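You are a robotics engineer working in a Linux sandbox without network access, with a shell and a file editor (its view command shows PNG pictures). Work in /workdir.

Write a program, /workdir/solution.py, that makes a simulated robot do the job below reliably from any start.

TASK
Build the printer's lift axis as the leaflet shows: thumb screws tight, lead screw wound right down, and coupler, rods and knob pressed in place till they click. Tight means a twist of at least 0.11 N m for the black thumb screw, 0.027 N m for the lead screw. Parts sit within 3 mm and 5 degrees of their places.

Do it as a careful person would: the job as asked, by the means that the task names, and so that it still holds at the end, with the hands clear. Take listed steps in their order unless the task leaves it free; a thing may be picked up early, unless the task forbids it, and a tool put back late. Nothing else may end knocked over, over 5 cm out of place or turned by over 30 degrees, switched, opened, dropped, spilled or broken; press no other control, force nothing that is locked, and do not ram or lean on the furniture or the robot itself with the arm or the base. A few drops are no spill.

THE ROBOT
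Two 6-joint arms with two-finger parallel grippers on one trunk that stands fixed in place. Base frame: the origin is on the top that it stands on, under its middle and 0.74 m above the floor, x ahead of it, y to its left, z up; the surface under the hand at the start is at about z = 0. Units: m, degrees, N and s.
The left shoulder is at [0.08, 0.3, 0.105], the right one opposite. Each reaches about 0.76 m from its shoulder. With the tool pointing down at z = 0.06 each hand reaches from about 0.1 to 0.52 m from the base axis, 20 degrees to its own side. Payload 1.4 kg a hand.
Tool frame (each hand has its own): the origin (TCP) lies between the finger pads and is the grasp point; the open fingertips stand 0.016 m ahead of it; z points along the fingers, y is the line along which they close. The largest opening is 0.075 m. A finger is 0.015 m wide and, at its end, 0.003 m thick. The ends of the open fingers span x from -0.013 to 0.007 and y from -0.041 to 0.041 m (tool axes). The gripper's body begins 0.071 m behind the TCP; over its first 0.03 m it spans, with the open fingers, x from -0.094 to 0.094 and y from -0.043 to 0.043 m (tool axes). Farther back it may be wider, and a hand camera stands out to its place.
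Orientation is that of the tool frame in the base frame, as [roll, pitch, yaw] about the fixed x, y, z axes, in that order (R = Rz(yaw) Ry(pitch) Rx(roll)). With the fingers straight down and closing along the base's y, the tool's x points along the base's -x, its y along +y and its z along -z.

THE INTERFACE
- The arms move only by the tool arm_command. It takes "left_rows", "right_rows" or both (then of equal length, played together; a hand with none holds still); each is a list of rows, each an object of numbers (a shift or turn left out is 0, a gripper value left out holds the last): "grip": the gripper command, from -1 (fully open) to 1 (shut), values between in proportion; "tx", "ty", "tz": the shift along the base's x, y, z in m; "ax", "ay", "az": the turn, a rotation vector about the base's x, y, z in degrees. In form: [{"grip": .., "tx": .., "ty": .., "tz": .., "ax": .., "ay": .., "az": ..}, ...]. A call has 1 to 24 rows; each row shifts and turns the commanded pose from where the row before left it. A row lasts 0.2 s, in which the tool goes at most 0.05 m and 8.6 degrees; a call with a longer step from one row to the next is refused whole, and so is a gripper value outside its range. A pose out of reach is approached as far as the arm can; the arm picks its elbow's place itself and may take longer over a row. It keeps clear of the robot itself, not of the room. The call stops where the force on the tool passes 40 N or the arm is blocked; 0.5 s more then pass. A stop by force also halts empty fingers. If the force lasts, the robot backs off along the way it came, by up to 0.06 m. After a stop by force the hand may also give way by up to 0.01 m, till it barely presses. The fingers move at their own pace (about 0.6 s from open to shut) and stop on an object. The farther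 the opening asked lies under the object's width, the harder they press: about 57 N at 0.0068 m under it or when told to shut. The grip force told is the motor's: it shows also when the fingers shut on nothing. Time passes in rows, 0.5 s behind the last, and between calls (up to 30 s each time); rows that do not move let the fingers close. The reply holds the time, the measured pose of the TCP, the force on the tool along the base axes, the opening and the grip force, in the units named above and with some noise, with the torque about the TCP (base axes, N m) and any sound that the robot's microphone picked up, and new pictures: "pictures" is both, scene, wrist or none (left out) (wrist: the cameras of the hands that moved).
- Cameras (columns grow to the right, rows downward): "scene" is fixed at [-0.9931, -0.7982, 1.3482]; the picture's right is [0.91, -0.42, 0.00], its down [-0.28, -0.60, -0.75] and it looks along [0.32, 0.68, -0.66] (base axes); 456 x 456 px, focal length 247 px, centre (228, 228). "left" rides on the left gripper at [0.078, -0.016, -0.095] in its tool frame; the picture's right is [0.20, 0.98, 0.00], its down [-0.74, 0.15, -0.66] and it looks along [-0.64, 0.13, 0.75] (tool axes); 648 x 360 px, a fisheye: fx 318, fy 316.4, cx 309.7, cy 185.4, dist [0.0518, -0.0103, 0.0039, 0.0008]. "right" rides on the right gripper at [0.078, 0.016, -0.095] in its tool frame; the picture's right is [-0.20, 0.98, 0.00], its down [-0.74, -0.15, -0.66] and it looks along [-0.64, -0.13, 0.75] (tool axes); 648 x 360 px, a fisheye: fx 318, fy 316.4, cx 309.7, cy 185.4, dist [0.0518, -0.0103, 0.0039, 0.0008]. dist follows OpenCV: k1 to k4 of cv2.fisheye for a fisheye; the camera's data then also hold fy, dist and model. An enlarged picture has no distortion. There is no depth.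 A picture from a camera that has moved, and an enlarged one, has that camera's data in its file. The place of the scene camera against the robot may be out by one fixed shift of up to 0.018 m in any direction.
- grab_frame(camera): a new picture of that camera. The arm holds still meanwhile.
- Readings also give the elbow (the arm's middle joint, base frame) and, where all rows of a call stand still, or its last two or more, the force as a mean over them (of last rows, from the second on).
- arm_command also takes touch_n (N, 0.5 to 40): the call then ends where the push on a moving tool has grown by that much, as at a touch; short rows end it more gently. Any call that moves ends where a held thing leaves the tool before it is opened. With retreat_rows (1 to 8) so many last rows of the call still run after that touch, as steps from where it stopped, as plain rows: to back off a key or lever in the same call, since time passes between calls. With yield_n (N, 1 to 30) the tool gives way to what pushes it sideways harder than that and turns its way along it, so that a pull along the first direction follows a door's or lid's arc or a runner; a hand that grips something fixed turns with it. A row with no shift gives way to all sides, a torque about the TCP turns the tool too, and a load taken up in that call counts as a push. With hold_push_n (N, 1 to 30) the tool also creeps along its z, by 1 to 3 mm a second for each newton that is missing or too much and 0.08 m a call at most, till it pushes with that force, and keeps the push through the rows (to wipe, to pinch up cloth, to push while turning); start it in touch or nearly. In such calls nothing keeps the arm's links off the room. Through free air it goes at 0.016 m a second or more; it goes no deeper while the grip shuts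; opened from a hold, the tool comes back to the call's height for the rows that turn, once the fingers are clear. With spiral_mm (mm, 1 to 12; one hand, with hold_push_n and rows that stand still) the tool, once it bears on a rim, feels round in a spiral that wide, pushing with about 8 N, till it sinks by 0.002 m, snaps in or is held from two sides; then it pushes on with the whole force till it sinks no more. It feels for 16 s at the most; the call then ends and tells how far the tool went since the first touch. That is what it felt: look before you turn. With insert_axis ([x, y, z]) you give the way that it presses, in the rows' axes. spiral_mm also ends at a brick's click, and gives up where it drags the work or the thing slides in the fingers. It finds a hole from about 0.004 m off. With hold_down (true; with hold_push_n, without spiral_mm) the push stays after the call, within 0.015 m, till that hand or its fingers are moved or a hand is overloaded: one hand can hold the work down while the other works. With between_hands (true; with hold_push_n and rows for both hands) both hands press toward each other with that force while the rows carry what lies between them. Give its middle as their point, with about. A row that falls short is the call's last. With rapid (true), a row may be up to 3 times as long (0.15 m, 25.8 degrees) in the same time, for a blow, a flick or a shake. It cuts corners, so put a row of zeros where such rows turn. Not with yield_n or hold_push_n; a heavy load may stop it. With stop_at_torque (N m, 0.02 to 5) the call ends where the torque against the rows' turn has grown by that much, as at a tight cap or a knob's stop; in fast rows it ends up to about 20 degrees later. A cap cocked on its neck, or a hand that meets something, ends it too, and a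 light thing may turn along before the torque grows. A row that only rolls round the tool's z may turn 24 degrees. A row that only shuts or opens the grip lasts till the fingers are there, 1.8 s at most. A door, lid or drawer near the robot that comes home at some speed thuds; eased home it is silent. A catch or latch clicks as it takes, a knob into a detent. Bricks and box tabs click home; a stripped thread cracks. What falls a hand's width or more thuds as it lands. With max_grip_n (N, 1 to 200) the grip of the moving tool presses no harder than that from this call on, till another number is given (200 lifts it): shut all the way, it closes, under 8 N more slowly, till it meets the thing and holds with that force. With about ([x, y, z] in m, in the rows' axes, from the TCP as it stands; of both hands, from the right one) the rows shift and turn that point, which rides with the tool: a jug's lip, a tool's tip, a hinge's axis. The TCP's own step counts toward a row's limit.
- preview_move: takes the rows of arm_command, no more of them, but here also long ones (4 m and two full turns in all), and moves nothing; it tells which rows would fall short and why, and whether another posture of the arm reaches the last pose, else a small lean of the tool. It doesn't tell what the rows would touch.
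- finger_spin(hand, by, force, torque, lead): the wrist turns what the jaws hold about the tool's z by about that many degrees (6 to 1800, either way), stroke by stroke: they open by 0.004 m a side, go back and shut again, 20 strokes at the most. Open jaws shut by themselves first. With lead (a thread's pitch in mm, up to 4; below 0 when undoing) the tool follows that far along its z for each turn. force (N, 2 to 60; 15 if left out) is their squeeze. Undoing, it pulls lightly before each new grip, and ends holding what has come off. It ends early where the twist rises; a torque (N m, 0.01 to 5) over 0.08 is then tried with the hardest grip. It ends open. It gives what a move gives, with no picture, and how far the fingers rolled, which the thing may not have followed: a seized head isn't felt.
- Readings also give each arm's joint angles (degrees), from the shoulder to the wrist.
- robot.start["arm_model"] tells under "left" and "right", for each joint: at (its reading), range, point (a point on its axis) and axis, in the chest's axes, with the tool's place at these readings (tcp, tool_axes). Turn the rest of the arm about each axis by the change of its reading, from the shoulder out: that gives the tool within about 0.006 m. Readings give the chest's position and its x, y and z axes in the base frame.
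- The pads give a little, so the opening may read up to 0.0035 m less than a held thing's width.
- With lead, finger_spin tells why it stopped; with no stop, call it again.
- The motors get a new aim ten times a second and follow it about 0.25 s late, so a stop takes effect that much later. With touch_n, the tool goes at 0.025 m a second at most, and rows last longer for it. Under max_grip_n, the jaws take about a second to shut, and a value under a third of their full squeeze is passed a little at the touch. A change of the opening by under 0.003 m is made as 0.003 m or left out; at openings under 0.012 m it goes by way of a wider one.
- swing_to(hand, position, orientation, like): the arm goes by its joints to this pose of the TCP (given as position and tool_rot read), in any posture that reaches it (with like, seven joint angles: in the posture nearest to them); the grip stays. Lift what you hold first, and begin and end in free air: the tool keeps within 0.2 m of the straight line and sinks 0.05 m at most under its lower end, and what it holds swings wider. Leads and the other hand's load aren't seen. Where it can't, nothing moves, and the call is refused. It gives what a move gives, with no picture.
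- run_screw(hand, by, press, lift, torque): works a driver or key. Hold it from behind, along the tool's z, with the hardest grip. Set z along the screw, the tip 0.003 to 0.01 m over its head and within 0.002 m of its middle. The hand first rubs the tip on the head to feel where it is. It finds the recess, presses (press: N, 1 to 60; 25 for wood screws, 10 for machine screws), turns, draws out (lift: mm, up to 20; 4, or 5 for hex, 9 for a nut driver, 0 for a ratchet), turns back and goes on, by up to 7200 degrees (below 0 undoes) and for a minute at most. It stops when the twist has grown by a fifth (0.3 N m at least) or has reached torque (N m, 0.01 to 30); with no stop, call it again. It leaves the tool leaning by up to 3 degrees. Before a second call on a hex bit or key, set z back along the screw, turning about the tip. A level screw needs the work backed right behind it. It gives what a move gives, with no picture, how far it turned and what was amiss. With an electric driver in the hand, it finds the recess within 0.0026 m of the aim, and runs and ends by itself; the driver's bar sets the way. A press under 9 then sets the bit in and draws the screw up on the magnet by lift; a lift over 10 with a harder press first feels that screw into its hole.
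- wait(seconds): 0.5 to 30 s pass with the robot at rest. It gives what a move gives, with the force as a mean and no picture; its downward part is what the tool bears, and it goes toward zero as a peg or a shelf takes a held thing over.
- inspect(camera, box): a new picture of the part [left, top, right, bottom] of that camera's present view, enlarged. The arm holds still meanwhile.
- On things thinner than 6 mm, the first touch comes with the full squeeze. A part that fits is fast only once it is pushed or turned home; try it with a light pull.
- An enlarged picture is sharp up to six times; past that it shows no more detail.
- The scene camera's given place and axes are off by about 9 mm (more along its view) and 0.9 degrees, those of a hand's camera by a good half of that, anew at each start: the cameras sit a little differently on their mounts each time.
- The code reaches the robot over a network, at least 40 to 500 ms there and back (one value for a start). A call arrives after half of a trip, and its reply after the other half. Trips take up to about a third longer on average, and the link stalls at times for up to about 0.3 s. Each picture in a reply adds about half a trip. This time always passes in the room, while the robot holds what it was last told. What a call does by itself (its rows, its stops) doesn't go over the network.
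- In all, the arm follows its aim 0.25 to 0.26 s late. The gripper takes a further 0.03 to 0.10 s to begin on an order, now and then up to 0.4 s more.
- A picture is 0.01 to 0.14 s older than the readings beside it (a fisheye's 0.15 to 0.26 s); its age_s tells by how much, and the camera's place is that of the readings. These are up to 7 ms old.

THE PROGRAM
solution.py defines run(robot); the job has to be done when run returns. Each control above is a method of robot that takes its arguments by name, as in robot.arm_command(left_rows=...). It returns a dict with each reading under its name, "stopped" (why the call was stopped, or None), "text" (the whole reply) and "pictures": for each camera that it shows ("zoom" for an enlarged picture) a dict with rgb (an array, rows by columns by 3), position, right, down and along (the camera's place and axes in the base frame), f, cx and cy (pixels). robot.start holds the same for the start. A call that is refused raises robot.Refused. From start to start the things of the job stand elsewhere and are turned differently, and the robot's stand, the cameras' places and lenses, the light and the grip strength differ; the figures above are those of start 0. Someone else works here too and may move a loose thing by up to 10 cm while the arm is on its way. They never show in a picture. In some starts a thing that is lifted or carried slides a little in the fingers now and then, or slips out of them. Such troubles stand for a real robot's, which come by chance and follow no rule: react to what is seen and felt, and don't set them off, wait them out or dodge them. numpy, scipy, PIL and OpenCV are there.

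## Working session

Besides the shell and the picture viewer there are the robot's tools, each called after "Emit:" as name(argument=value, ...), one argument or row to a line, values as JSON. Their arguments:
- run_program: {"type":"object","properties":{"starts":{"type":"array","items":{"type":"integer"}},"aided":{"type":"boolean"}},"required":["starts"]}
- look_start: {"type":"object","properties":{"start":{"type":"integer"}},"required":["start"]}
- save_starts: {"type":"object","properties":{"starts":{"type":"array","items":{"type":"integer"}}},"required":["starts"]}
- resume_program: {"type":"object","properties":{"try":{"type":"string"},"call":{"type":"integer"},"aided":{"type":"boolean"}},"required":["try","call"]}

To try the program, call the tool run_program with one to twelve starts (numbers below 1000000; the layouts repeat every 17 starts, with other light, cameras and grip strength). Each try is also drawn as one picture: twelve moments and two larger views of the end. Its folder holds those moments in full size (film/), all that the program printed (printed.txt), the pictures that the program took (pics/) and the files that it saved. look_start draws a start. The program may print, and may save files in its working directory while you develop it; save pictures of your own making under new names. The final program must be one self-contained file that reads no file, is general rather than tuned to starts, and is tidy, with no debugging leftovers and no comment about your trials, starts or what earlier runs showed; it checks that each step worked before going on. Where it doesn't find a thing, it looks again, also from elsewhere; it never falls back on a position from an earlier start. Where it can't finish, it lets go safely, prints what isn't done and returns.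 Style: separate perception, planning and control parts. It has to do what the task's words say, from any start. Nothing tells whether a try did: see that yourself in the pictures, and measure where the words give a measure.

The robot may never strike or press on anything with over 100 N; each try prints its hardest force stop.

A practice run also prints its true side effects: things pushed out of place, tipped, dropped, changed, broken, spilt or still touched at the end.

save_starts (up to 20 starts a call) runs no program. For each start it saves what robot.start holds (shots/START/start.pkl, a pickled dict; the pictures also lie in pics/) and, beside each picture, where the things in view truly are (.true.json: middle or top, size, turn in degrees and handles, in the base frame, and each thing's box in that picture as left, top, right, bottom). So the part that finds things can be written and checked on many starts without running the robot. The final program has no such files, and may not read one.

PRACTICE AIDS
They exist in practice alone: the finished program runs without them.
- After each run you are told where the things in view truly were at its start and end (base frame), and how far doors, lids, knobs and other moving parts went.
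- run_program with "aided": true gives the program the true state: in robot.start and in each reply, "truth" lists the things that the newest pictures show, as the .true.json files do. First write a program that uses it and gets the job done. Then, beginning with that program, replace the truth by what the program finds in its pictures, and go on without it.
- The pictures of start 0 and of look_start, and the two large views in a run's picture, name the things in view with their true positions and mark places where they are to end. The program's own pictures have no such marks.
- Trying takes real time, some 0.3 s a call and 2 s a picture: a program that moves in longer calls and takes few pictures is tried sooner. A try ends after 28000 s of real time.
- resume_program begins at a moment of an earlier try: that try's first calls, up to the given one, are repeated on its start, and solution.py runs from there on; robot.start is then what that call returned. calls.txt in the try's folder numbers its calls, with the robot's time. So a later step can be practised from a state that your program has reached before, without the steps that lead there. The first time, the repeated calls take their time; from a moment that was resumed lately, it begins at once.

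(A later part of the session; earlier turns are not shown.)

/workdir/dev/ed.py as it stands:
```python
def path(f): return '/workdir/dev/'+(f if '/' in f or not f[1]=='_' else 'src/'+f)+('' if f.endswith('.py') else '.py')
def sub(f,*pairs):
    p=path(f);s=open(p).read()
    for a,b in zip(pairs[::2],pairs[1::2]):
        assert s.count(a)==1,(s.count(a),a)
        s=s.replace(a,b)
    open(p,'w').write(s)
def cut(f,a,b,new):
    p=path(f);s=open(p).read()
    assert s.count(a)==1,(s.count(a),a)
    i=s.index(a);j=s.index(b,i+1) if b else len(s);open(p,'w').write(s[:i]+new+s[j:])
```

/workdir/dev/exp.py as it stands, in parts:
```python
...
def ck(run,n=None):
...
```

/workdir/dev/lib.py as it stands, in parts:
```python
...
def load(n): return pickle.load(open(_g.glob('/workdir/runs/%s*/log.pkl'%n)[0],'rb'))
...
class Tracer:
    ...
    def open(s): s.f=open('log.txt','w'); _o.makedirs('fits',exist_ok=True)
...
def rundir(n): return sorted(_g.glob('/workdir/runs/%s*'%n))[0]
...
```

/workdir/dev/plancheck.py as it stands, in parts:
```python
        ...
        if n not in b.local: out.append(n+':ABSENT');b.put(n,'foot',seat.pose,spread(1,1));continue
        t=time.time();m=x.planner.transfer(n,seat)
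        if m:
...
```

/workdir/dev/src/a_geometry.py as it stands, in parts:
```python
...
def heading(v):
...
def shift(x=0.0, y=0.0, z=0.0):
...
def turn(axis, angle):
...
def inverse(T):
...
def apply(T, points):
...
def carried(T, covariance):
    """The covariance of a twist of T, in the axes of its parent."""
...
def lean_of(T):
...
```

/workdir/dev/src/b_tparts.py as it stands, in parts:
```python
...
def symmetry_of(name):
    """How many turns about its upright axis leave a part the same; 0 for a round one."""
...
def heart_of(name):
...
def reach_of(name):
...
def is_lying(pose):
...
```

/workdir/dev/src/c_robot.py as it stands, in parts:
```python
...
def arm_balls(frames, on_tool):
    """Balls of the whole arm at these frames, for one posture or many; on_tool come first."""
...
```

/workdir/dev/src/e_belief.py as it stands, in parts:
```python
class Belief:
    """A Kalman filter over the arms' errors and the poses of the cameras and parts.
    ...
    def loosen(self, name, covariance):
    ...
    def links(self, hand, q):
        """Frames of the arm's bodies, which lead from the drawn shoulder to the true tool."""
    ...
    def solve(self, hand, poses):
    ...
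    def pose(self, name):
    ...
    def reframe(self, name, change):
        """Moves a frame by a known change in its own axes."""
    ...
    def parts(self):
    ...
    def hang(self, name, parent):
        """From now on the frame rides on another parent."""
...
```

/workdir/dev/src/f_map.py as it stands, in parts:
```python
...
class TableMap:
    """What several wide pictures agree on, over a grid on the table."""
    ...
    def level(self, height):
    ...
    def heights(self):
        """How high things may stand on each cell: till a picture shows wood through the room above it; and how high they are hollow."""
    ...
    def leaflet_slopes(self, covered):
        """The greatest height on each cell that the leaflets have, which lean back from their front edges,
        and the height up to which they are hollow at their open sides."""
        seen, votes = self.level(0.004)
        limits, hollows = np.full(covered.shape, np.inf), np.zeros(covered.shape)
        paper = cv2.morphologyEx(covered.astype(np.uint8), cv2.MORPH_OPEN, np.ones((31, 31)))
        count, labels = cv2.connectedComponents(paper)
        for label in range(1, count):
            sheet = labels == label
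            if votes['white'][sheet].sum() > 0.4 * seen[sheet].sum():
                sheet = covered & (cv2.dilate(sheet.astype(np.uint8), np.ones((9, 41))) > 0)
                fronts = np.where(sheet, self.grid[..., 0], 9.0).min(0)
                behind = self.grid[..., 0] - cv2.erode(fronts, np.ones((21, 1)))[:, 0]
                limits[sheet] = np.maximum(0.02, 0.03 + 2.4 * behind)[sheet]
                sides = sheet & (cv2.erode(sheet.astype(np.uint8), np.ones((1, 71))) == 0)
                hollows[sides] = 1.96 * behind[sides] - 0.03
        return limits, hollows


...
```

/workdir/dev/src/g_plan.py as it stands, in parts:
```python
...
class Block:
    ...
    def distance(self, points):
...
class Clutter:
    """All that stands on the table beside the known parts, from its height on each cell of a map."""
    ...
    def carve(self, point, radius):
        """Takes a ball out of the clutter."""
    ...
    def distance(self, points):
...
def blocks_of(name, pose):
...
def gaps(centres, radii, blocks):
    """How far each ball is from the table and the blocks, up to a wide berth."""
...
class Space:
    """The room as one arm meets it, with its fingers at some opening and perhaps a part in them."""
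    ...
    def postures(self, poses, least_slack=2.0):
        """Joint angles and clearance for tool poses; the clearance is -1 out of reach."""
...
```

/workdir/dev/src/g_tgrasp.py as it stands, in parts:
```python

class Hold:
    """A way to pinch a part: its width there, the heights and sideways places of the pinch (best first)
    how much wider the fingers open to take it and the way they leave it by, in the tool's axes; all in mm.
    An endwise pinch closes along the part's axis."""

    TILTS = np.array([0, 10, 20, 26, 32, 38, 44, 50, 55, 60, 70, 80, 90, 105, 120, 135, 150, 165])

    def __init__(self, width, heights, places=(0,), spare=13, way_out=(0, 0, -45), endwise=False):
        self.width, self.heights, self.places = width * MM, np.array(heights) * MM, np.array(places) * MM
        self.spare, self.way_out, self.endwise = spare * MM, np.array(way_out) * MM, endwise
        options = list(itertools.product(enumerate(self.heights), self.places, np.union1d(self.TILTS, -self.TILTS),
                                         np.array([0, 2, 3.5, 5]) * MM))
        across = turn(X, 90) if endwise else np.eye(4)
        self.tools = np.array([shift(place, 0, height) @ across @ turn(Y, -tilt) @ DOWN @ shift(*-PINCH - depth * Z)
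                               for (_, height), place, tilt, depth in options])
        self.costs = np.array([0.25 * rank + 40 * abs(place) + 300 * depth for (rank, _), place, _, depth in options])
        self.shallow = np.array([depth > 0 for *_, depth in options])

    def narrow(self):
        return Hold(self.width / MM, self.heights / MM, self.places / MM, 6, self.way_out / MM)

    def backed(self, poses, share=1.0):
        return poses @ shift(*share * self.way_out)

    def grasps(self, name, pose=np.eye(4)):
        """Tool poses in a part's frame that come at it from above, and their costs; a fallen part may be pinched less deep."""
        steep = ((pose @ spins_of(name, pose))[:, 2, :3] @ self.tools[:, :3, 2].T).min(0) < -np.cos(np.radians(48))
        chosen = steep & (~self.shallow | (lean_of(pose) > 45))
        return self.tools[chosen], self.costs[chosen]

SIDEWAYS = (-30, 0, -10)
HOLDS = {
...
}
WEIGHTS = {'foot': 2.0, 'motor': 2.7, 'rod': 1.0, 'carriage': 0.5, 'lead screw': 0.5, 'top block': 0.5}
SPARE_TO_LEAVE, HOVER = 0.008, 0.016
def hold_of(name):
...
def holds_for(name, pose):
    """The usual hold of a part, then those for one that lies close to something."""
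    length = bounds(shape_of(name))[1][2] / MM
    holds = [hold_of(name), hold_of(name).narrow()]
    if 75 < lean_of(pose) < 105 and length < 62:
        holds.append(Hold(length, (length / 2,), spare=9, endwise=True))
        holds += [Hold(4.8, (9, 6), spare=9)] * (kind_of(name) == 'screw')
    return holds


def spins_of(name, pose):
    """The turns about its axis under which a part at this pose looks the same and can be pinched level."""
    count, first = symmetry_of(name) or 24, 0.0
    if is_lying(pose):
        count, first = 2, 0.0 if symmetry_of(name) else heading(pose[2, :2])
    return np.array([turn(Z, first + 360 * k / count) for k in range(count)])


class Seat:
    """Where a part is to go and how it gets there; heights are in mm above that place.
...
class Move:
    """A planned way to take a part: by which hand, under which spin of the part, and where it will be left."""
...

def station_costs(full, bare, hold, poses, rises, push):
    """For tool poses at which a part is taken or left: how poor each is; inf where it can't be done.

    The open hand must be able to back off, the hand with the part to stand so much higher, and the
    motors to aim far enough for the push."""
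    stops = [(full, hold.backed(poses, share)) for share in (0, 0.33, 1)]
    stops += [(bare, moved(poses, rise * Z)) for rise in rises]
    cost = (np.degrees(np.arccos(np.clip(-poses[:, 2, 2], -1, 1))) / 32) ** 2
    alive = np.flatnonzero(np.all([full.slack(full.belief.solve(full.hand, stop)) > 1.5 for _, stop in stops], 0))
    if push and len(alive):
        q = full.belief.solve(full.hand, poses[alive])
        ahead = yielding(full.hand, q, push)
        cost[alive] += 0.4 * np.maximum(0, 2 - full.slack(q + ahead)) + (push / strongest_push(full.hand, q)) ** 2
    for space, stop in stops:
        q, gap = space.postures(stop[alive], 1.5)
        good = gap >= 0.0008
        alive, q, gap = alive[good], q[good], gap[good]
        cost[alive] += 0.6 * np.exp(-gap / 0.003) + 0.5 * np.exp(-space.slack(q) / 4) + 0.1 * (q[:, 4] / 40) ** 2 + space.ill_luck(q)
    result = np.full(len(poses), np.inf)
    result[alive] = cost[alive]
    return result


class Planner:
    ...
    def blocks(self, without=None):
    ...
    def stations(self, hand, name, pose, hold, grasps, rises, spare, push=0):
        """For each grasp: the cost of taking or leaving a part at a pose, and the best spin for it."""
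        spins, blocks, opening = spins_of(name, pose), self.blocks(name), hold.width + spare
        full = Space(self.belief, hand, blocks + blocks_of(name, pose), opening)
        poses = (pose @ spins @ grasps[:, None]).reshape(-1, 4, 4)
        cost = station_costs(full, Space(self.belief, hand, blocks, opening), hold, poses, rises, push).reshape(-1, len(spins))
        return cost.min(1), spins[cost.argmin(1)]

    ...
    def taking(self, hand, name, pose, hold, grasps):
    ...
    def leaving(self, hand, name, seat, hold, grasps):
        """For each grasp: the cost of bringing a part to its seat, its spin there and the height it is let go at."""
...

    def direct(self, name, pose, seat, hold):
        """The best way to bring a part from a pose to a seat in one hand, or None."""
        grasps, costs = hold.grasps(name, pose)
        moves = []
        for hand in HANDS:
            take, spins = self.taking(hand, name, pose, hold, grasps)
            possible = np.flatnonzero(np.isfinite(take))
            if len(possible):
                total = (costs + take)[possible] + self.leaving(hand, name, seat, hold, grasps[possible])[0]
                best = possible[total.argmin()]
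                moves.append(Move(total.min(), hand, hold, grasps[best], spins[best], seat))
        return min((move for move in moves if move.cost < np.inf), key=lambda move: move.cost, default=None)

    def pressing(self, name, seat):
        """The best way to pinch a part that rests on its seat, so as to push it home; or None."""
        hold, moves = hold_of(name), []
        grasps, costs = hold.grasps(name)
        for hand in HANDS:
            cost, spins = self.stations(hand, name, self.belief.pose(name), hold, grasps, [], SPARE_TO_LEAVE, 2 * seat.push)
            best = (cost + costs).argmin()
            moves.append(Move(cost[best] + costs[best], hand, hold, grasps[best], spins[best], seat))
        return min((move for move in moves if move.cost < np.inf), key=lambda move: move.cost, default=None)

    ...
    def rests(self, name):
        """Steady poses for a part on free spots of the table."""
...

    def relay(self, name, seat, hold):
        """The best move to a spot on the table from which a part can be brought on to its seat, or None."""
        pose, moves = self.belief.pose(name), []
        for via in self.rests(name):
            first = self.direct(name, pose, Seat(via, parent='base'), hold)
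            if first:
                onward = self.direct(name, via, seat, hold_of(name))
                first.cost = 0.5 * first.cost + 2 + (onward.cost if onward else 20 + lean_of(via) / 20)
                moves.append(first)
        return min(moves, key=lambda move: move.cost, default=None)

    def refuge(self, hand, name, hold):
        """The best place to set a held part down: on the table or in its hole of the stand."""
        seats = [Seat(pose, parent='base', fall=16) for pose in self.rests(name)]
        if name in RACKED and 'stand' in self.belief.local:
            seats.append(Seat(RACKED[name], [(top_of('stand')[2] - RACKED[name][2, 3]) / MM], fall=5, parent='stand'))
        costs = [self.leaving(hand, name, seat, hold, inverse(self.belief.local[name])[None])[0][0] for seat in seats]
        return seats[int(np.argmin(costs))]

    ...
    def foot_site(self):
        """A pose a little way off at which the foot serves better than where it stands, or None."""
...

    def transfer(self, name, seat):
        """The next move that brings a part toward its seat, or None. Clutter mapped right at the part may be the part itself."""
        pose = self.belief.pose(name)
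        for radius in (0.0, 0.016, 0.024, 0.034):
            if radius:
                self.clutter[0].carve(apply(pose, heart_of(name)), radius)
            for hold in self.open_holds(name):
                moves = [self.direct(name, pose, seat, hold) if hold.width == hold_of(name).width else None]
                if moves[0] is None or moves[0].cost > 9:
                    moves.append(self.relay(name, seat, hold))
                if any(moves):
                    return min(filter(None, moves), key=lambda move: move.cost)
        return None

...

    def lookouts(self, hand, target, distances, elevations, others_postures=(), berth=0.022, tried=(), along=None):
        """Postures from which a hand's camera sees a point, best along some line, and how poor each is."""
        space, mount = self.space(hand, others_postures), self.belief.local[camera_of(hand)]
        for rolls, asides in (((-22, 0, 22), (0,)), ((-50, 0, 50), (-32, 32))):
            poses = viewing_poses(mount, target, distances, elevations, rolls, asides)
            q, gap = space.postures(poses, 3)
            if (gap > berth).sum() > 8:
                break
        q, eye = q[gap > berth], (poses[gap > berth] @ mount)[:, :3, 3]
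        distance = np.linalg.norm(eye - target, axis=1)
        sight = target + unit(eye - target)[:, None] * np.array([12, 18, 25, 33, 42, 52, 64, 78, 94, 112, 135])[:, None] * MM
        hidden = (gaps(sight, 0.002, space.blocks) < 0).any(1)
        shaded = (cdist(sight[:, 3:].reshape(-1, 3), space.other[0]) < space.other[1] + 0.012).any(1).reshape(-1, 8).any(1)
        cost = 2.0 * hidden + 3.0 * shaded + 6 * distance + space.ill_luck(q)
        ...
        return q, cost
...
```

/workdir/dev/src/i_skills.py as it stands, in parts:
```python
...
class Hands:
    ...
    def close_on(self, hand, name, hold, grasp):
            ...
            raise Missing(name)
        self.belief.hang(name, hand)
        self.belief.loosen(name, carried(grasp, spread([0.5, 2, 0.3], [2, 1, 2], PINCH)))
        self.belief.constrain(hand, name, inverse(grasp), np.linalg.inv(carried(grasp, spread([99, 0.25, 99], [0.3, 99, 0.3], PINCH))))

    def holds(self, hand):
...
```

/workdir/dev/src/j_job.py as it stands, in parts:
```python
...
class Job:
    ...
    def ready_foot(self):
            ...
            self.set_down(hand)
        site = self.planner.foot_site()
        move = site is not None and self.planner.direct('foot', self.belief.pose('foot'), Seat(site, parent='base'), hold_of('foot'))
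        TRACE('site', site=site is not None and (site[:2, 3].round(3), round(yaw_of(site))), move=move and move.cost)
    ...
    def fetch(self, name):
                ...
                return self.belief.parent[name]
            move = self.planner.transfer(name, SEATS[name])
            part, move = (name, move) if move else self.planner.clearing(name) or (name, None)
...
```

View /tmp/a.png

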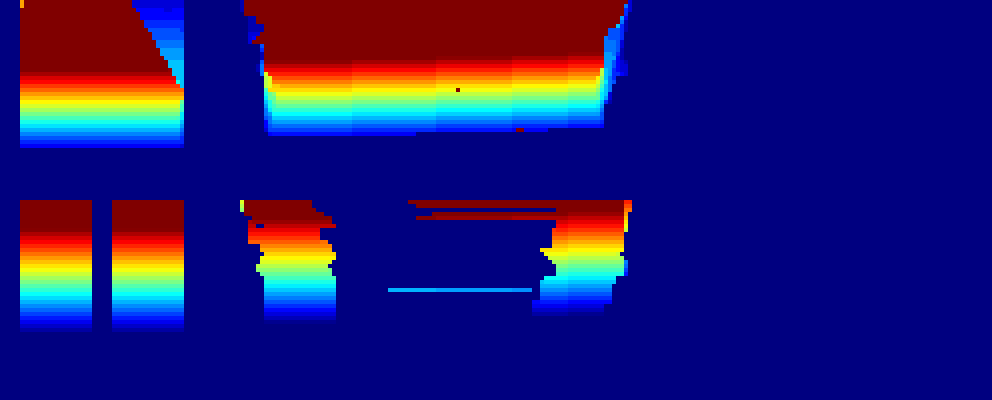

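```bash
cd /workdir/dev; cat > e1.py <<'E'
from ed import *
sub('f_map',"(cv2.erode(sheet.astype(np.uint8), np.ones((1, 71))) == 0)","(cv2.erode(cv2.dilate(sheet.astype(np.uint8), np.ones((1, 11))), np.ones((1, 81))) == 0)")
E
python3 e1.py; cat > t1.py <<'E'
from exp import *
x=ck('036_start6','0257');b=x.belief
d=pickle.load(open(rundir('036_start6')+'/log.pkl','rb'))
b0=Belief.__new__(Belief);b0.__dict__.update(d['b'])
C=x.planner.clutter[0]=Clutter(TableMap(b0,d['shots'],known=b0.parts()))
n='screw 2';m=x.planner.transfer(n,SEATS[n]);print(b.errors['right'][0].round(1),b.local['right stand'][:3,3])
for hold in holds_for(n,b.pose(n))[1:]:
    g=hold.grasps(n,b.pose(n))[0];sp=Space(b,'right',x.planner.blocks(n),hold.width+hold.spare);P=(b.pose(n)@spins_of(n,b.pose(n))@g[:,None]).reshape(-1,4,4)
    q,gap=sp.postures(P,1.5);print('hold',hold.width)
    for i in np.argsort(-gap)[:16:2]:
        if gap[i]>-1:
            c,r=arm_balls(b.links('right',q[i]),sp.on_tool);gg=gaps(c,r,sp.blocks);gg[len(sp.on_tool):][:7]=1;j=gg.argmin()
            print('  %.1f'%(gap[i]*1e3),P[i][:3,2].round(2),P[i][:3,0].round(2),q[i].round(),'ball',(sp.on_tool[j]*1e3).round() if j<len(sp.on_tool) else j-len(sp.on_tool),c[j].round(3))
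print(C.heights[np.abs(C.ground[:,0,0]-0.6).argmin()][np.abs(C.ground[0,:,1]+0.14)<0.04]);print(C.ground[:,0,0][C.heights[:,np.abs(C.ground[0,:,1]+0.12).argmin()]>0].min())
E
python3 t1.py
```

```text
[-0.3  0.2  0.2 -2.1 -0.7  0.5] [ 0.0567 -0.2982  0.0022]
hold 0.017
  -16.5 [ 0.23  0.45 -0.87] [-0.39 -0.77 -0.5 ] [ 12.  66.  32.  63. -23. -47.] ball [-82.  34. -79.  14.] [ 0.582 -0.1    0.125]
  -16.5 [ 0.23  0.45 -0.87] [-0.39 -0.77 -0.5 ] [ 12.  65.  32.  64. -23. -47.] ball [-82.  34. -79.  14.] [ 0.581 -0.103  0.129]
  -16.5 [ 0.32  0.63 -0.71] [-0.32 -0.63 -0.71] [  8.  51.  65.  35. -36. -45.] ball [-82.  18. -71.  14.] [ 0.583 -0.132  0.124]
  -16.5 [ 0.32  0.63 -0.71] [-0.32 -0.63 -0.71] [  8.  51.  65.  35. -36. -45.] ball [-82.  18. -71.  14.] [ 0.584 -0.132  0.123]
hold 0.032
  -21.9 [ 0.64 -0.33 -0.69] [-0.62  0.31 -0.72] [23. 46. 74. 27. 33. 40.] ball [ -44.    0. -112.   36.] [ 0.541 -0.121  0.127]
  -23.2 [ 0.64 -0.33 -0.69] [-0.62  0.31 -0.72] [23. 46. 74. 27. 33. 40.] ball [ -44.    0. -112.   36.] [ 0.542 -0.122  0.126]
  -24.4 [ 0.64 -0.33 -0.69] [-0.62  0.31 -0.72] [23. 46. 74. 27. 33. 40.] ball [ -44.    0. -112.   36.] [ 0.543 -0.122  0.125]
  -25.9 [ 0.64 -0.33 -0.69] [-0.62  0.31 -0.72] [23. 47. 74. 27. 33. 40.] ball [ -44.    0. -112.   36.] [ 0.544 -0.123  0.123]
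  -28.2 [ 0.57 -0.29 -0.77] [-0.68  0.35 -0.64] [22. 49. 65. 37. 28. 41.] ball [ -44.    0. -112.   36.] [ 0.552 -0.127  0.132]
  -30.0 [ 0.57 -0.29 -0.77] [-0.68  0.35 -0.64] [22. 50. 65. 37. 28. 41.] ball [ -44.    0. -112.   36.] [ 0.554 -0.128  0.13 ]
  -34.8 [ 0.51 -0.26 -0.82] [-0.73  0.37 -0.57] [20. 53. 56. 46. 25. 42.] ball 13 [ 0.587 -0.098  0.207]
  -36.6 [ 0.51 -0.26 -0.82] [-0.73  0.37 -0.57] [20. 54. 56. 46. 24. 42.] ball 13 [ 0.588 -0.099  0.205]
hold 0.0048
  -5.3 [ 0.32  0.63 -0.71] [-0.32 -0.63 -0.71] [  6.  48.  70.  35. -37. -47.] ball [-86.  25. -58.   9.] [ 0.573 -0.138  0.119]
  -7.1 [ 0.32  0.63 -0.71] [-0.32 -0.63 -0.71] [  6.  48.  69.  34. -37. -47.] ball [-86.  25. -58.   9.] [ 0.574 -0.136  0.117]
  -8.5 [ 0.32  0.63 -0.71] [-0.32 -0.63 -0.71] [  7.  49.  69.  34. -36. -47.] ball [-86.  25. -58.   9.] [ 0.574 -0.135  0.116]
  -10.3 [ 0.32  0.63 -0.71] [-0.32 -0.63 -0.71] [  7.  49.  69.  34. -36. -47.] ball [-86.  25. -58.   9.] [ 0.575 -0.134  0.117]
  -16.5 [ 0.23  0.45 -0.87] [-0.39 -0.77 -0.5 ] [ 11.  60.  43.  59. -24. -48.] ball [-82.  18. -71.  14.] [ 0.59  -0.12   0.118]
  -16.5 [ 0.23  0.45 -0.87] [-0.39 -0.77 -0.5 ] [ 11.  60.  43.  59. -24. -48.] ball [-82.  18. -71.  14.] [ 0.589 -0.122  0.121]
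  -16.5 [ 0.23  0.45 -0.87] [-0.39 -0.77 -0.5 ] [ 10.  59.  44.  59. -24. -49.] ball [-82.  18. -71.  14.] [ 0.587 -0.125  0.122]
  -16.5 [ 0.23  0.45 -0.87] [-0.39 -0.77 -0.5 ] [ 10.  59.  44.  58. -24. -49.] ball [-82.  18. -71.  14.] [ 0.588 -0.124  0.12 ]
[0.    0.    0.    0.012 0.022 0.032 0.052 0.072 0.072 0.228 0.228 0.228 0.228 0.228 0.228 0.228]
0.5212500000000004
```

```bash
cd /workdir/dev; grep -n "spins_of" src/*.py; cat > e1.py <<'E'
from ed import *
sub('g_tgrasp','''    An endwise pinch closes along the part's axis."""''','''    An endwise pinch closes along the part's axis; a round part that lies may be pinched by so many degrees off the level."""''',
"way_out=(0, 0, -45), endwise=False):","way_out=(0, 0, -45), endwise=False, slants=(0,)):",
"        self.spare, self.way_out, self.endwise = spare * MM, np.array(way_out) * MM, endwise","        self.spare, self.way_out, self.slants = spare * MM, np.array(way_out) * MM, slants",
"self.places / MM, 6, self.way_out / MM)","self.places / MM, 6, self.way_out / MM, slants=SLANTS)",
"SIDEWAYS = (-30, 0, -10)","SIDEWAYS, SLANTS = (-30, 0, -10), (0, 14, -14, 26, -26)",
"[Hold(4.8, (9, 6), spare=9)]","[Hold(4.8, (9, 6), spare=9, slants=SLANTS)]",
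'''def spins_of(name, pose):
    """The turns about its axis under which a part at this pose looks the same and can be pinched level."""
    count, first = symmetry_of(name) or 24, 0.0
    if is_lying(pose):
        count, first = 2, 0.0 if symmetry_of(name) else heading(pose[2, :2])
    return np.array([turn(Z, first + 360 * k / count) for k in range(count)])''',
'''def spins_of(name, pose, slants=(0,)):
    """The turns about its axis under which a part at this pose looks the same and can be pinched level or at these slants."""
    count, firsts = symmetry_of(name) or 24, [0.0]
    if is_lying(pose):
        count, firsts = 2, firsts if symmetry_of(name) else heading(pose[2, :2]) + np.array(slants)
    return np.array([turn(Z, first + 360 * k / count) for first in firsts for k in range(count)])''',
"spins, blocks, opening = spins_of(name, pose), self","spins, blocks, opening = spins_of(name, pose, hold.slants), self")
E
python3 e1.py; cat > t1.py <<'E'
from exp import *
x=ck('036_start6','0257');b=x.belief
d=pickle.load(open(rundir('036_start6')+'/log.pkl','rb'))
b0=Belief.__new__(Belief);b0.__dict__.update(d['b'])
C=x.planner.clutter[0]=Clutter(TableMap(b0,d['shots'],known=b0.parts()));f0=C.field.copy()
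def plan(n):
    C.field=f0.copy();t=time.time();m=x.planner.transfer(n,SEATS[n]);print(n,'%.1fs'%(time.time()-t),np.abs(C.field-f0).max().round(3),end=' ')
    if m: G=b.pose(n)@m.spin@m.grasp;print(m.hand,round(m.cost,1),m.hold.width,m.hold.spare,apply(m.grasp,PINCH),m.seat is SEATS[n] or m.seat.pose[:3,3],G[:3,2].round(2),G[:3,1].round(2))
    else: print('NONE')
n='screw 2';plan(n);P=b.pose(n)
for dx in (-0.05,-0.025,0.02):
  for a in (0,-25,25,50,67):
    h=apply(P,heart_of(n));b.local[n]=shift(h[0]+dx,h[1])@turn(Z,a)@shift(-h[0],-h[1])@P;print(dx,63+a,end=' ');plan(n)
E
python3 t1.py
```

```text
src/g_tgrasp.py:29:        steep = ((pose @ spins_of(name, pose))[:, 2, :3] @ self.tools[:, :3, 2].T).min(0) < -np.cos(np.radians(48))
src/g_tgrasp.py:67:def spins_of(name, pose):
src/g_tgrasp.py:156:        spins, blocks, opening = spins_of(name, pose), self.blocks(name), hold.width + spare
screw 2 0.3s 0.028 NONE
-0.05 63 screw 2 2.5s 0.0 right 11.4 0.0048 0.009000000000000001 [-0.0025  0.      0.0065] [0.235  0.1385 0.0082] [ 0.32  0.63 -0.71] [-0.89  0.45 -0.  ]
-0.05 38 screw 2 0.3s 0.028 NONE
-0.05 88 screw 2 4.5s 0.0 right 9.6 0.0048 0.009000000000000001 [0.0048 0.     0.0077] [ 0.2837 -0.0337  0.0082] [ 0.24  0.25 -0.94] [ 0.97 -0.03  0.24]
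-0.05 113 screw 2 6.4s 0.0 right 8.0 0.0048 0.009000000000000001 [0.0049 0.     0.0099] [ 0.2831 -0.0331  0.0023] [ 0.47  0.01 -0.89] [0.83 0.35 0.44]
-0.05 130 screw 2 6.3s 0.0 right 8.1 0.0048 0.009000000000000001 [0.0049 0.     0.0099] [ 0.2831 -0.0331  0.0023] [ 0.44  0.15 -0.89] [0.69 0.58 0.44]
-0.025 63 screw 2 2.4s 0.0 right 11.8 0.0048 0.009000000000000001 [-0.0035  0.      0.0025] [0.235  0.1385 0.0082] [ 0.32  0.63 -0.71] [-0.89  0.45 -0.  ]
-0.025 38 screw 2 0.3s 0.028 NONE
-0.025 88 screw 2 0.3s 0.028 NONE
-0.025 113 screw 2 4.5s 0.0 right 9.6 0.0048 0.009000000000000001 [0.005 0.    0.009] [ 0.2837 -0.0337  0.0082] [ 0.4   0.17 -0.9 ] [0.83 0.35 0.44]
-0.025 130 screw 2 4.6s 0.0 right 9.9 0.0048 0.009000000000000001 [0.0049 0.     0.0069] [ 0.2837 -0.0337  0.0082] [ 0.44  0.15 -0.89] [0.69 0.58 0.44]
0.02 63 screw 2 0.3s 0.028 NONE
0.02 38 screw 2 0.3s 0.028 NONE
0.02 88 screw 2 0.3s 0.028 NONE
0.02 113 screw 2 0.3s 0.028 NONE
0.02 130 screw 2 0.3s 0.028 NONE
```

```bash
cd /workdir/dev; cat > t2.py <<'E'
from exp import *
x=ck('036_start6','0257');b=x.belief
d=pickle.load(open(rundir('036_start6')+'/log.pkl','rb'))
b0=Belief.__new__(Belief);b0.__dict__.update(d['b'])
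C=x.planner.clutter[0]=Clutter(TableMap(b0,d['shots'],known=b0.parts()))
n='screw 2';m=x.planner.transfer(n,SEATS[n])
for hold in holds_for(n,b.pose(n))[1::2]:
    g=hold.grasps(n,b.pose(n))[0];sp=Space(b,'right',x.planner.blocks(n),hold.width+hold.spare);P=(b.pose(n)@spins_of(n,b.pose(n),hold.slants)@g[:,None]).reshape(-1,4,4)
    Q=b.solve('right',P)
    q,gap=sp.postures(P,1.5);print('hold',hold.width,len(P),np.isfinite(Q).all(1).sum(),(gap>-1).sum())
    for i in np.argsort(-gap)[:16:2]:
        if gap[i]>-1:
            c,r=arm_balls(b.links('right',q[i]),sp.on_tool);gg=gaps(c,r,sp.blocks);gg[len(sp.on_tool):][:7]=1;j=gg.argmin()
            print('  %.1f'%(gap[i]*1e3),P[i][:3,2].round(2),P[i][:3,1].round(2),q[i].round(),'ball',(sp.on_tool[j]*1e3).round() if j<len(sp.on_tool) else j-len(sp.on_tool),c[j].round(3),[round(sp.postures(hold.backed(P[i:i+1],s),1.5)[1][0]*1e3) for s in (.33,1)])
    print(np.unique(np.c_[P[:,:3,2].round(1),np.nan_to_num(Q).round(-1)],axis=0)[-25:])
E
python3 t2.py
```

```text
hold 0.017 800 128 36
  -5.1 [ 0.17  0.71 -0.69] [-0.87  0.44  0.24] [  6.  68.  33.  61. -44. -44.] ball [-82.  34. -79.  14.] [ 0.594 -0.145  0.136] [-4, 17]
  -7.2 [ 0.17  0.71 -0.69] [-0.87  0.44  0.24] [  6.  68.  33.  61. -44. -43.] ball [-82.  34. -79.  14.] [ 0.594 -0.143  0.134] [-5, 15]
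  -16.5 [ 0.47  0.55 -0.69] [-0.87  0.44 -0.24] [ 11.  43.  83.  16. -27. -48.] ball [-82.   0. -71.  14.] [ 0.576 -0.126  0.119] [-14, 2]
  -16.5 [ 0.32  0.63 -0.71] [-0.89  0.45 -0.  ] [  8.  51.  64.  35. -35. -45.] ball [-82.  18. -71.  14.] [ 0.585 -0.13   0.122] [-14, 5]
  -16.5 [ 0.6   0.49 -0.64] [-0.8   0.41 -0.44] [ 13.  38.  96.  -0. -20. -52.] ball [-82. -18. -71.  14.] [ 0.569 -0.124  0.12 ] [-13, 1]
  -16.5 [ 0.47  0.55 -0.69] [-0.87  0.44 -0.24] [ 11.  42.  83.  16. -27. -48.] ball [-82.   0. -71.  14.] [ 0.575 -0.127  0.12 ] [-14, 3]
  -16.5 [ 0.6   0.49 -0.64] [-0.8   0.41 -0.44] [ 13.  38.  95.  -0. -20. -52.] ball [-82. -18. -71.  14.] [ 0.571 -0.123  0.118] [-14, 0]
  -16.5 [ 0.6   0.49 -0.64] [-0.8   0.41 -0.44] [ 13.  37.  96.   0. -20. -52.] ball [-82. -18. -71.  14.] [ 0.568 -0.125  0.121] [-13, 2]
[[   0.4   -0.2    0.9   20.     0.     0.     0.    20.    50. ]
 [   0.4   -0.2    0.9   30.     0.     0.     0.    20.  -140. ]
 [   0.4    0.4   -0.8   10.    40.    90.    20.   -20.   130. ]
 [   0.4    0.4   -0.8   20.    50.    70.    40.   -10.   -50. ]
 [   0.4    0.4    0.8   10.   110.    40.  -120.   -20.    50. ]
 [   0.4    0.4    0.8   10.   110.    40.  -120.   -20.    60. ]
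 [   0.4    0.4    0.8   20.     0.     0.     0.   -10.  -130. ]
 [   0.5    0.    -0.9   10.    40.    90.    20.     0.   130. ]
 [   0.5    0.    -0.9   20.    50.    60.    40.    10.   -50. ]
 [   0.5    0.     0.9   10.   120.    40.  -120.    10.    50. ]
 [   0.5    0.     0.9   20.     0.     0.     0.    10.  -130. ]
 [   0.5    0.6   -0.7    0.    40.    90.    10.   -30.   130. ]
 [   0.5    0.6   -0.7   10.    40.    80.    20.   -30.   -50. ]
 [   0.5    0.6    0.7    0.   100.    70.  -130.   -30.    50. ]
 [   0.5    0.6    0.7   10.   120.    30.  -110.   -30.  -130. ]
 [   0.6    0.3   -0.8   10.    40.   100.    10.   -10.   120. ]
 [   0.6    0.3   -0.8   20.    40.    80.    20.   -10.   -50. ]
 [   0.6    0.3    0.8   10.   100.    60.  -130.   -10.    60. ]
 [   0.6    0.3    0.8   20.     0.     0.     0.    -0.  -130. ]
 [   0.6    0.5   -0.6    0.    40.   100.   -10.   -30.   120. ]
 [   0.6    0.5   -0.6   10.    40.   100.   -10.   -30.   120. ]
 [   0.6    0.5   -0.6   10.    40.   100.     0.   -20.   -50. ]
 [   0.6    0.5    0.6    0.    90.    80.  -130.   -30.    60. ]
 [   0.6    0.5    0.6   10.    90.    80.  -120.   -30.    60. ]
 [   0.6    0.5    0.6   10.   110.    60.  -120.   -20.  -130. ]]
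hold 0.0048 1600 288 80
  0.6 [ 0.17  0.71 -0.69] [-0.87  0.44  0.24] [  4.  63.  42.  59. -44. -46.] ball [ 3. -9. 15.  2.] [ 0.596 -0.164  0.003] [11, 30]
  -0.4 [ 0.17  0.71 -0.69] [-0.87  0.44  0.24] [  4.  63.  42.  59. -44. -46.] ball [ 3. -9. 15.  2.] [ 0.596 -0.162  0.002] [10, 30]
  -1.4 [ 0.17  0.71 -0.69] [-0.87  0.44  0.24] [  4.  63.  42.  58. -44. -46.] ball [ 3. -9. 15.  2.] [ 0.597 -0.161  0.001] [9, 29]
  -2.8 [ 0.17  0.71 -0.69] [-0.87  0.44  0.24] [  4.  63.  42.  58. -44. -46.] ball [ 3. -9. 15.  2.] [ 0.597 -0.16  -0.001] [7, 28]
  -5.3 [ 0.32  0.63 -0.71] [-0.89  0.45 -0.  ] [  6.  48.  70.  35. -37. -47.] ball [-86.  25. -58.   9.] [ 0.573 -0.138  0.119] [7, 30]
  -7.1 [ 0.32  0.63 -0.71] [-0.89  0.45 -0.  ] [  6.  48.  69.  34. -37. -47.] ball [-86.  25. -58.   9.] [ 0.574 -0.136  0.117] [4, 28]
  -8.5 [ 0.47  0.55 -0.69] [-0.87  0.44 -0.24] [  9.  39.  88.  15. -29. -50.] ball [-86.  13. -58.   9.] [ 0.56  -0.132  0.113] [1, 26]
  -9.1 [ 0.32  0.63 -0.71] [-0.89  0.45 -0.  ] [  7.  49.  69.  35. -36. -47.] ball [-86.  25. -58.   9.] [ 0.575 -0.135  0.118] [3, 26]
[[   0.4    0.4    0.8   10.     0.     0.     0.   -10.  -130. ]
 [   0.4    0.4    0.8   10.   110.    50.  -130.   -20.    60. ]
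 [   0.5    0.    -0.9   10.    40.    90.    20.     0.   120. ]
 [   0.5    0.    -0.9   10.    40.    90.    20.     0.   130. ]
 [   0.5    0.    -0.9   20.    50.    70.    40.    10.   -50. ]
 [   0.5    0.     0.9   10.   110.    50.  -130.     0.    60. ]
 [   0.5    0.     0.9   20.     0.     0.     0.    10.  -130. ]
 [   0.5    0.6   -0.7    0.    40.   100.    10.   -30.   120. ]
 [   0.5    0.6   -0.7   10.    40.    90.    10.   -30.   -50. ]
 [   0.5    0.6   -0.7   10.    40.    90.    20.   -30.   -50. ]
 [   0.5    0.6    0.7    0.   100.    70.  -130.   -30.    60. ]
 [   0.5    0.6    0.7   10.   120.    40.  -120.   -30.  -130. ]
 [   0.5    0.6    0.7   10.   120.    40.  -110.   -30.  -130. ]
 [   0.6    0.3   -0.8   10.    40.   100.    10.   -10.   120. ]
 [   0.6    0.3   -0.8   20.    40.    90.    20.   -10.   -50. ]
 [   0.6    0.3    0.8   10.   100.    70.  -130.   -10.    60. ]
 [   0.6    0.3    0.8   20.   120.    30.  -110.   -10.  -130. ]
 [   0.6    0.3    0.8   20.   120.    40.  -120.   -10.  -130. ]
 [   0.6    0.5   -0.6    0.    40.   100.   -10.   -30.   120. ]
 [   0.6    0.5   -0.6    0.    40.   110.   -10.   -30.   120. ]
 [   0.6    0.5   -0.6   10.    30.   100.    -0.   -20.   -50. ]
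 [   0.6    0.5   -0.6   10.    40.   100.    -0.   -20.   -50. ]
 [   0.6    0.5    0.6    0.    90.    80.  -130.   -30.    60. ]
 [   0.6    0.5    0.6   10.   100.    60.  -120.   -20.  -130. ]
 [   0.6    0.5    0.6   10.   110.    60.  -120.   -20.  -130. ]]
```

```bash
cd /workdir/dev; cat > t2.py <<'E'
from exp import *
x=ck('036_start6','0257');b=x.belief
d=pickle.load(open(rundir('036_start6')+'/log.pkl','rb'))
b0=Belief.__new__(Belief);b0.__dict__.update(d['b'])
C=x.planner.clutter[0]=Clutter(TableMap(b0,d['shots'],known=b0.parts()))
n='screw 2';m=x.planner.transfer(n,SEATS[n])
for z,op in ((0.007,0.014),(0.027,0.024)):
  p=apply(b.pose(n),z*Z)+[0,0,0.003];sp=Space(b,'right',x.planner.blocks(n),op);sp.on_tool=sp.on_tool.copy();sp.on_tool[:20,3]=-0.02
  for az in range(0,360,15):
    o=list(itertools.product(np.arange(-70,71,5),np.arange(-40,41,8)))
    P=np.array([shift(*p)@turn(Z,az)@turn(X,s)@turn(Y,-t)@DOWN@shift(*-PINCH) for t,s in o])
    q,gap=sp.postures(P,1.5);out=[]
    for lim in (0,16,24,40):
        g=np.where(np.abs(np.array(o)[:,1])<=lim,gap,-1);i=g.argmax();out.append('%5.1f %s'%(g[i]*1e3,tuple(map(int,o[i]))))
    if gap.max()>-0.005: print(z,az,out)
E
python3 t2.py
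```

```text
0.007 0 ['-16.5 (40, 0)', '  0.1 (40, 16)', ' 10.1 (25, 24)', ' 13.7 (15, 32)']
0.007 15 ['-16.5 (35, 0)', '  5.5 (40, 16)', ' 14.6 (25, 24)', ' 14.6 (25, 24)']
0.007 30 ['-11.5 (50, 0)', '  9.3 (45, 16)', ' 13.8 (30, 24)', ' 13.8 (30, 24)']
0.007 45 [' -8.2 (50, 0)', '  8.9 (45, 16)', ' 12.0 (40, 24)', ' 12.0 (40, 24)']
0.007 60 [' -4.7 (50, 0)', '  5.3 (45, 16)', '  5.3 (45, 16)', '  5.3 (45, 16)']
0.007 75 [' -4.3 (45, 0)', ' -2.6 (50, 8)', ' -2.6 (50, 8)', ' -2.6 (50, 8)']
0.007 90 ['-1000.0 (-70, -40)', ' -1.1 (45, -8)', ' -0.6 (45, -24)', ' -0.6 (45, -24)']
0.007 105 ['-1000.0 (-70, -40)', '  0.8 (45, -16)', '  0.8 (45, -16)', '  2.8 (40, -32)']
0.007 120 ['-1000.0 (-70, -40)', '-16.5 (15, -16)', '-12.1 (25, -24)', ' -1.6 (25, -40)']
0.007 255 [' -1.2 (-40, 0)', '  4.7 (-35, -8)', '  4.7 (-35, -8)', '  4.7 (-35, -8)']
0.007 270 ['-1000.0 (-70, -40)', ' -0.7 (-35, 16)', ' -0.7 (-35, 16)', '  7.3 (-15, 40)']
0.007 285 ['-1000.0 (-70, -40)', '-11.6 (-25, 16)', '  4.3 (-30, 24)', ' 11.3 (0, 40)']
0.007 300 ['-1000.0 (-70, -40)', ' -3.7 (0, 16)', '  8.4 (-5, 24)', ' 14.9 (0, 32)']
0.007 315 ['-24.6 (55, 0)', '  1.3 (5, 16)', ' 14.2 (-5, 24)', ' 14.9 (0, 32)']
0.007 330 ['-17.0 (50, 0)', ' -5.8 (10, 16)', '  9.5 (5, 24)', ' 14.5 (0, 32)']
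0.007 345 ['-16.5 (40, 0)', ' -6.6 (15, 16)', '  8.3 (10, 24)', ' 14.0 (10, 32)']
0.027 0 ['-16.5 (50, 0)', '-15.7 (45, 16)', ' -7.9 (20, 24)', '  4.7 (25, 40)']
0.027 15 ['-16.5 (40, 0)', '-12.0 (50, 16)', ' -3.0 (25, 24)', '  5.2 (25, 32)']
0.027 30 ['-16.5 (40, 0)', ' -4.8 (50, 16)', '  3.3 (40, 24)', '  6.1 (45, 32)']
0.027 45 ['-16.3 (50, 0)', ' -2.7 (50, 16)', '  6.4 (45, 24)', '  6.4 (45, 24)']
0.027 60 ['-14.3 (50, 0)', ' -3.4 (50, 16)', '  1.2 (50, 24)', '  1.2 (50, 24)']
0.027 255 [' -6.4 (-20, 0)', '  2.4 (-35, -8)', '  2.4 (-35, -8)', '  2.4 (-35, -8)']
0.027 270 ['-1000.0 (-70, -40)', ' -9.3 (-40, 16)', ' -9.3 (-40, 16)', '  2.2 (-20, 40)']
0.027 285 ['-1000.0 (-70, -40)', '-21.6 (-20, 16)', ' -4.5 (-35, 24)', '  5.1 (-10, 40)']
0.027 300 ['-1000.0 (-70, -40)', '-12.8 (5, 16)', ' -1.2 (-10, 24)', '  8.6 (-5, 32)']
0.027 315 ['-30.6 (60, 0)', '-12.3 (10, 16)', '  1.7 (0, 24)', '  8.4 (-5, 32)']
0.027 330 ['-19.8 (55, 0)', '-14.0 (15, 16)', ' -4.1 (5, 24)', '  6.9 (5, 40)']
0.027 345 ['-17.1 (55, 0)', '-16.5 (20, 16)', '-11.9 (15, 24)', '  5.7 (15, 40)']
```

```bash
cd /workdir/dev; cat > e1.py <<'E'
from ed import *
cut('g_tgrasp','class Hold:','    def narrow(self):','''class Hold:
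    """A way to pinch a part: its width there, the heights and sideways places of the pinch (best first),
    how much wider the fingers open to take it and the way they leave it by, in the tool's axes; all in mm.

    The pads may be skewed against the part's axis (by 90 degrees they pinch it endwise), and those on a
    round part that lies may slant against the level."""

    TILTS = np.array([0, 10, 20, 26, 32, 38, 44, 50, 55, 60, 70, 80, 90, 105, 120, 135, 150, 165])

    def __init__(self, width, heights, places=(0,), spare=13, way_out=(0, 0, -45), skews=(0,), slants=(0,)):
        self.width, self.heights, self.places = width * MM, np.array(heights) * MM, np.array(places) * MM
        self.spare, self.way_out, self.slants = spare * MM, np.array(way_out) * MM, slants
        options = list(itertools.product(enumerate(self.heights), self.places, skews, np.union1d(self.TILTS, -self.TILTS),
                                         np.array([0, 2, 3.5, 5]) * MM))
        self.tools = np.array([shift(place, 0, height) @ turn(X, skew_) @ turn(Y, -tilt) @ DOWN @ shift(*-PINCH - depth * Z)
                               for (_, height), place, skew_, tilt, depth in options])
        self.costs = np.array([0.25 * rank + 40 * abs(place) + abs(skew_ - skews[0]) / 60 + 300 * depth
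                               for (rank, _), place, skew_, _, depth in options])
        self.shallow = np.array([depth > 0 for *_, depth in options])

''')
sub('g_tgrasp',"spare=9, endwise=True))","spare=9, skews=(90,)))",
"[Hold(4.8, (9, 6), spare=9, slants=SLANTS)]","[SHANK_HOLD]",
"WEIGHTS = {","SHANK_HOLD = Hold(4.8, (8, 5), (0, 2, -2), 11, skews=(0, 18, -18), slants=SLANTS)\nWEIGHTS = {",
'''def spins_of(''','''def squared(grasp):
    """A skewed grasp as it is once the closing pads have turned the part square to them."""
    skew_, pinch = np.degrees(np.arcsin(np.clip(grasp[2, 1], -1, 1))), shift(*apply(grasp, PINCH))
    return pinch @ turn(np.cross(Z, grasp[:3, 1]), skew_) @ inverse(pinch) @ grasp if 1 < abs(skew_) < 45 else grasp


def spins_of(''',
'''def station_costs(''','''def cheapest(moves):
    return min((move for move in moves if move and move.cost < np.inf), key=lambda move: move.cost, default=None)


def station_costs(''')
cut('g_tgrasp','    def direct(self','    def pressing(self','''    def takes(self, name, pose, hold):
        """The ways to take a part from a pose: for each hand that can, the best grasps with their spins and costs."""
        (grasps, costs), found = hold.grasps(name, pose), []
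        for hand in HANDS if len(grasps) else ():
            take, spins = self.taking(hand, name, pose, hold, grasps)
            best = np.argsort(costs + take)[:min(160, np.isfinite(take).sum())]
            if len(best):
                found.append((hand, hold, grasps[best], spins[best], (costs + take)[best]))
        return found

    def direct(self, name, takes, seat):
        """The best of some ways to take a part by which it comes to a seat in one hand, or None."""
        moves = []
        for hand, hold, grasps, spins, costs in takes:
            total = costs + self.leaving(hand, name, seat, hold, np.array([squared(grasp) for grasp in grasps]))[0]
            moves.append(Move(total.min(), hand, hold, grasps[total.argmin()], spins[total.argmin()], seat))
        return cheapest(moves)

''')
sub('g_tgrasp',"        return min((move for move in moves if move.cost < np.inf), key=lambda move: move.cost, default=None)\n","        return cheapest(moves)\n")
cut('g_tgrasp','    def relay(self','    def refuge(self','''    def relay(self, name, takes):
        """The best move to a spot on the table from which a part can be brought on to its seat, or None."""
        moves = []
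        for via in self.rests(name) if takes else ():
            first = self.direct(name, takes, Seat(via, parent='base'))
            if first and 0.5 * first.cost + 2 < min([np.inf] + [move.cost for move in moves]):
                onward = self.direct(name, self.takes(name, via, hold_of(name)), SEATS[name])
                first.cost = 0.5 * first.cost + 2 + (onward.cost if onward else 20 + lean_of(via) / 20)
                moves.append(first)
        return cheapest(moves)

''')
cut('g_tgrasp','    def transfer(self','    def lookouts(self','''    def transfer(self, name):
        """The next move that brings a part toward its seat, or None. Clutter mapped right at the part may be the part itself."""
        pose = self.belief.pose(name)
        for radius in (0.0, 0.016, 0.024, 0.034):
            if radius:
                self.clutter[0].carve(apply(pose, heart_of(name)), radius)
            for hold in holds_for(name, pose):
                takes = self.takes(name, pose, hold)
                move = self.direct(name, takes, SEATS[name]) if hold.width == hold_of(name).width else None
                if move is None or move.cost > 9:
                    move = cheapest([move, self.relay(name, takes)])
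                if move:
                    return move
        return None

    def clearing(self, name):
        """A loose part that lies close to another and a move that sets it aside, or None."""
        heart = apply(self.belief.pose(name), heart_of(name))[None]
        loose = [other for other in SEATS if other != name and self.belief.parent.get(other) == 'base']
        away = {other: min(block.distance(heart)[0] for block in blocks_of(other, self.belief.pose(other))) for other in loose}
        for other in sorted(loose, key=away.get):
            pose = self.belief.pose(other)
            for hold in holds_for(other, pose) if away[other] < reach_of(name) + 0.02 else ():
                move = self.relay(other, self.takes(other, pose, hold))
                if move:
                    return other, move
        return None

''')
sub('j_job',"self.planner.transfer(name, SEATS[name])","self.planner.transfer(name)",
"self.planner.direct('foot', self.belief.pose('foot'), Seat(site, parent='base'), hold_of('foot'))","self.planner.direct('foot', takes, Seat(site, parent='base'))",
"        site = self.planner.foot_site()\n","        site, takes = self.planner.foot_site(), self.planner.takes('foot', self.belief.pose('foot'), hold_of('foot'))\n")
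sub('i_skills','''        self.belief.hang(name, hand)
        self.belief.loosen(name, carried(grasp''','''        self.belief.hang(name, hand)
        self.belief.reframe(name, grasp @ inverse(squared(grasp)))
        grasp = squared(grasp)
        self.belief.loosen(name, carried(grasp''')
sub('./plancheck',"transfer(n,seat)","transfer(n)")
E
python3 e1.py; sed -i 's/transfer(n,SEATS\[n\])/transfer(n)/' t1.py; cat >> t1.py <<'E'
g=SHANK_HOLD.tools[200];print(g[:3,1],squared(g)[:3,1],apply(g,PINCH),apply(squared(g),PINCH))
E
python3 t1.py
```

```text
screw 2 1.3s 0.0 right 12.0 0.0048 0.011 [-0.0045 -0.0008  0.0026] [0.235  0.1385 0.0082] [ 0.11  0.7  -0.71] [-0.99  0.15  0.  ]
-0.05 63 screw 2 3.1s 0.0 right 9.6 0.0048 0.011 [0.0054 0.0003 0.0041] [ 0.2837 -0.0337  0.0082] [ 0.25  0.15 -0.96] [ 0.96 -0.14  0.23]
-0.05 38 screw 2 2.7s 0.0 right 9.7 0.0048 0.011 [-0.0063  0.      0.0055] [0.235  0.1395 0.0023] [ 0.16  0.61 -0.78] [-0.55  0.71  0.44]
-0.05 88 screw 2 7.3s 0.0 right 7.9 0.0048 0.011 [0.007 0.    0.008] [ 0.2831 -0.0331  0.0023] [ 0.44 -0.01 -0.9 ] [ 0.9  -0.03  0.44]
-0.05 113 screw 2 8.0s 0.0 right 7.6 0.0048 0.011 [0.007 0.    0.008] [ 0.2831 -0.0331  0.0023] [ 0.22  0.09 -0.97] [0.89 0.38 0.24]
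-0.05 130 screw 2 8.1s 0.0 right 7.8 0.0048 0.011 [0.0054 0.0002 0.0086] [ 0.2831 -0.0331  0.0023] [ 0.4   0.12 -0.91] [0.85 0.31 0.42]
-0.025 63 screw 2 1.9s 0.0 right 10.8 0.0048 0.011 [0.0063 0.0008 0.0056] [ 0.325  -0.2215  0.0082] [ 0.43  0.32 -0.85] [ 0.9  -0.11  0.42]
-0.025 38 screw 2 2.7s 0.0 right 9.7 0.0048 0.011 [-0.0063  0.0008  0.0056] [0.235  0.1395 0.0023] [ 0.23  0.48 -0.85] [-0.28  0.86  0.42]
-0.025 88 screw 2 4.5s 0.0 right 8.2 0.0048 0.011 [ 0.007 -0.     0.005] [ 0.2831 -0.0331  0.0023] [ 0.44 -0.01 -0.9 ] [0.86 0.28 0.42]
-0.025 113 screw 2 4.8s 0.0 right 7.8 0.0048 0.011 [0.007 0.    0.008] [ 0.2831 -0.0331  0.0023] [ 0.4   0.17 -0.9 ] [0.83 0.35 0.44]
-0.025 130 screw 2 6.8s 0.0 right 7.8 0.0048 0.011 [0.0054 0.0002 0.0086] [ 0.2831 -0.0331  0.0023] [ 0.4   0.12 -0.91] [0.85 0.31 0.42]
0.02 63 screw 2 1.3s 0.0 right 11.6 0.0048 0.011 [-0.0045  0.0008  0.0056] [0.235  0.1385 0.0082] [ 0.34  0.58 -0.74] [-0.68  0.69  0.23]
0.02 38 screw 2 1.9s 0.028 right 11.6 0.0048 0.011 [-0.0045  0.      0.0055] [0.235  0.1385 0.0082] [ 0.45  0.57 -0.69] [-0.6   0.76  0.24]
0.02 88 screw 2 1.8s 0.028 right 11.7 0.0048 0.011 [-0.0045  0.      0.0055] [0.235  0.1385 0.0082] [ 0.19  0.7  -0.69] [-0.97  0.03 -0.24]
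0.02 113 screw 2 0.6s 0.028 NONE
0.02 130 screw 2 0.7s 0.028 NONE
[0.     0.9511 0.309 ] [0. 1. 0.] [0.    0.    0.008] [ 0.    -0.     0.008]
```

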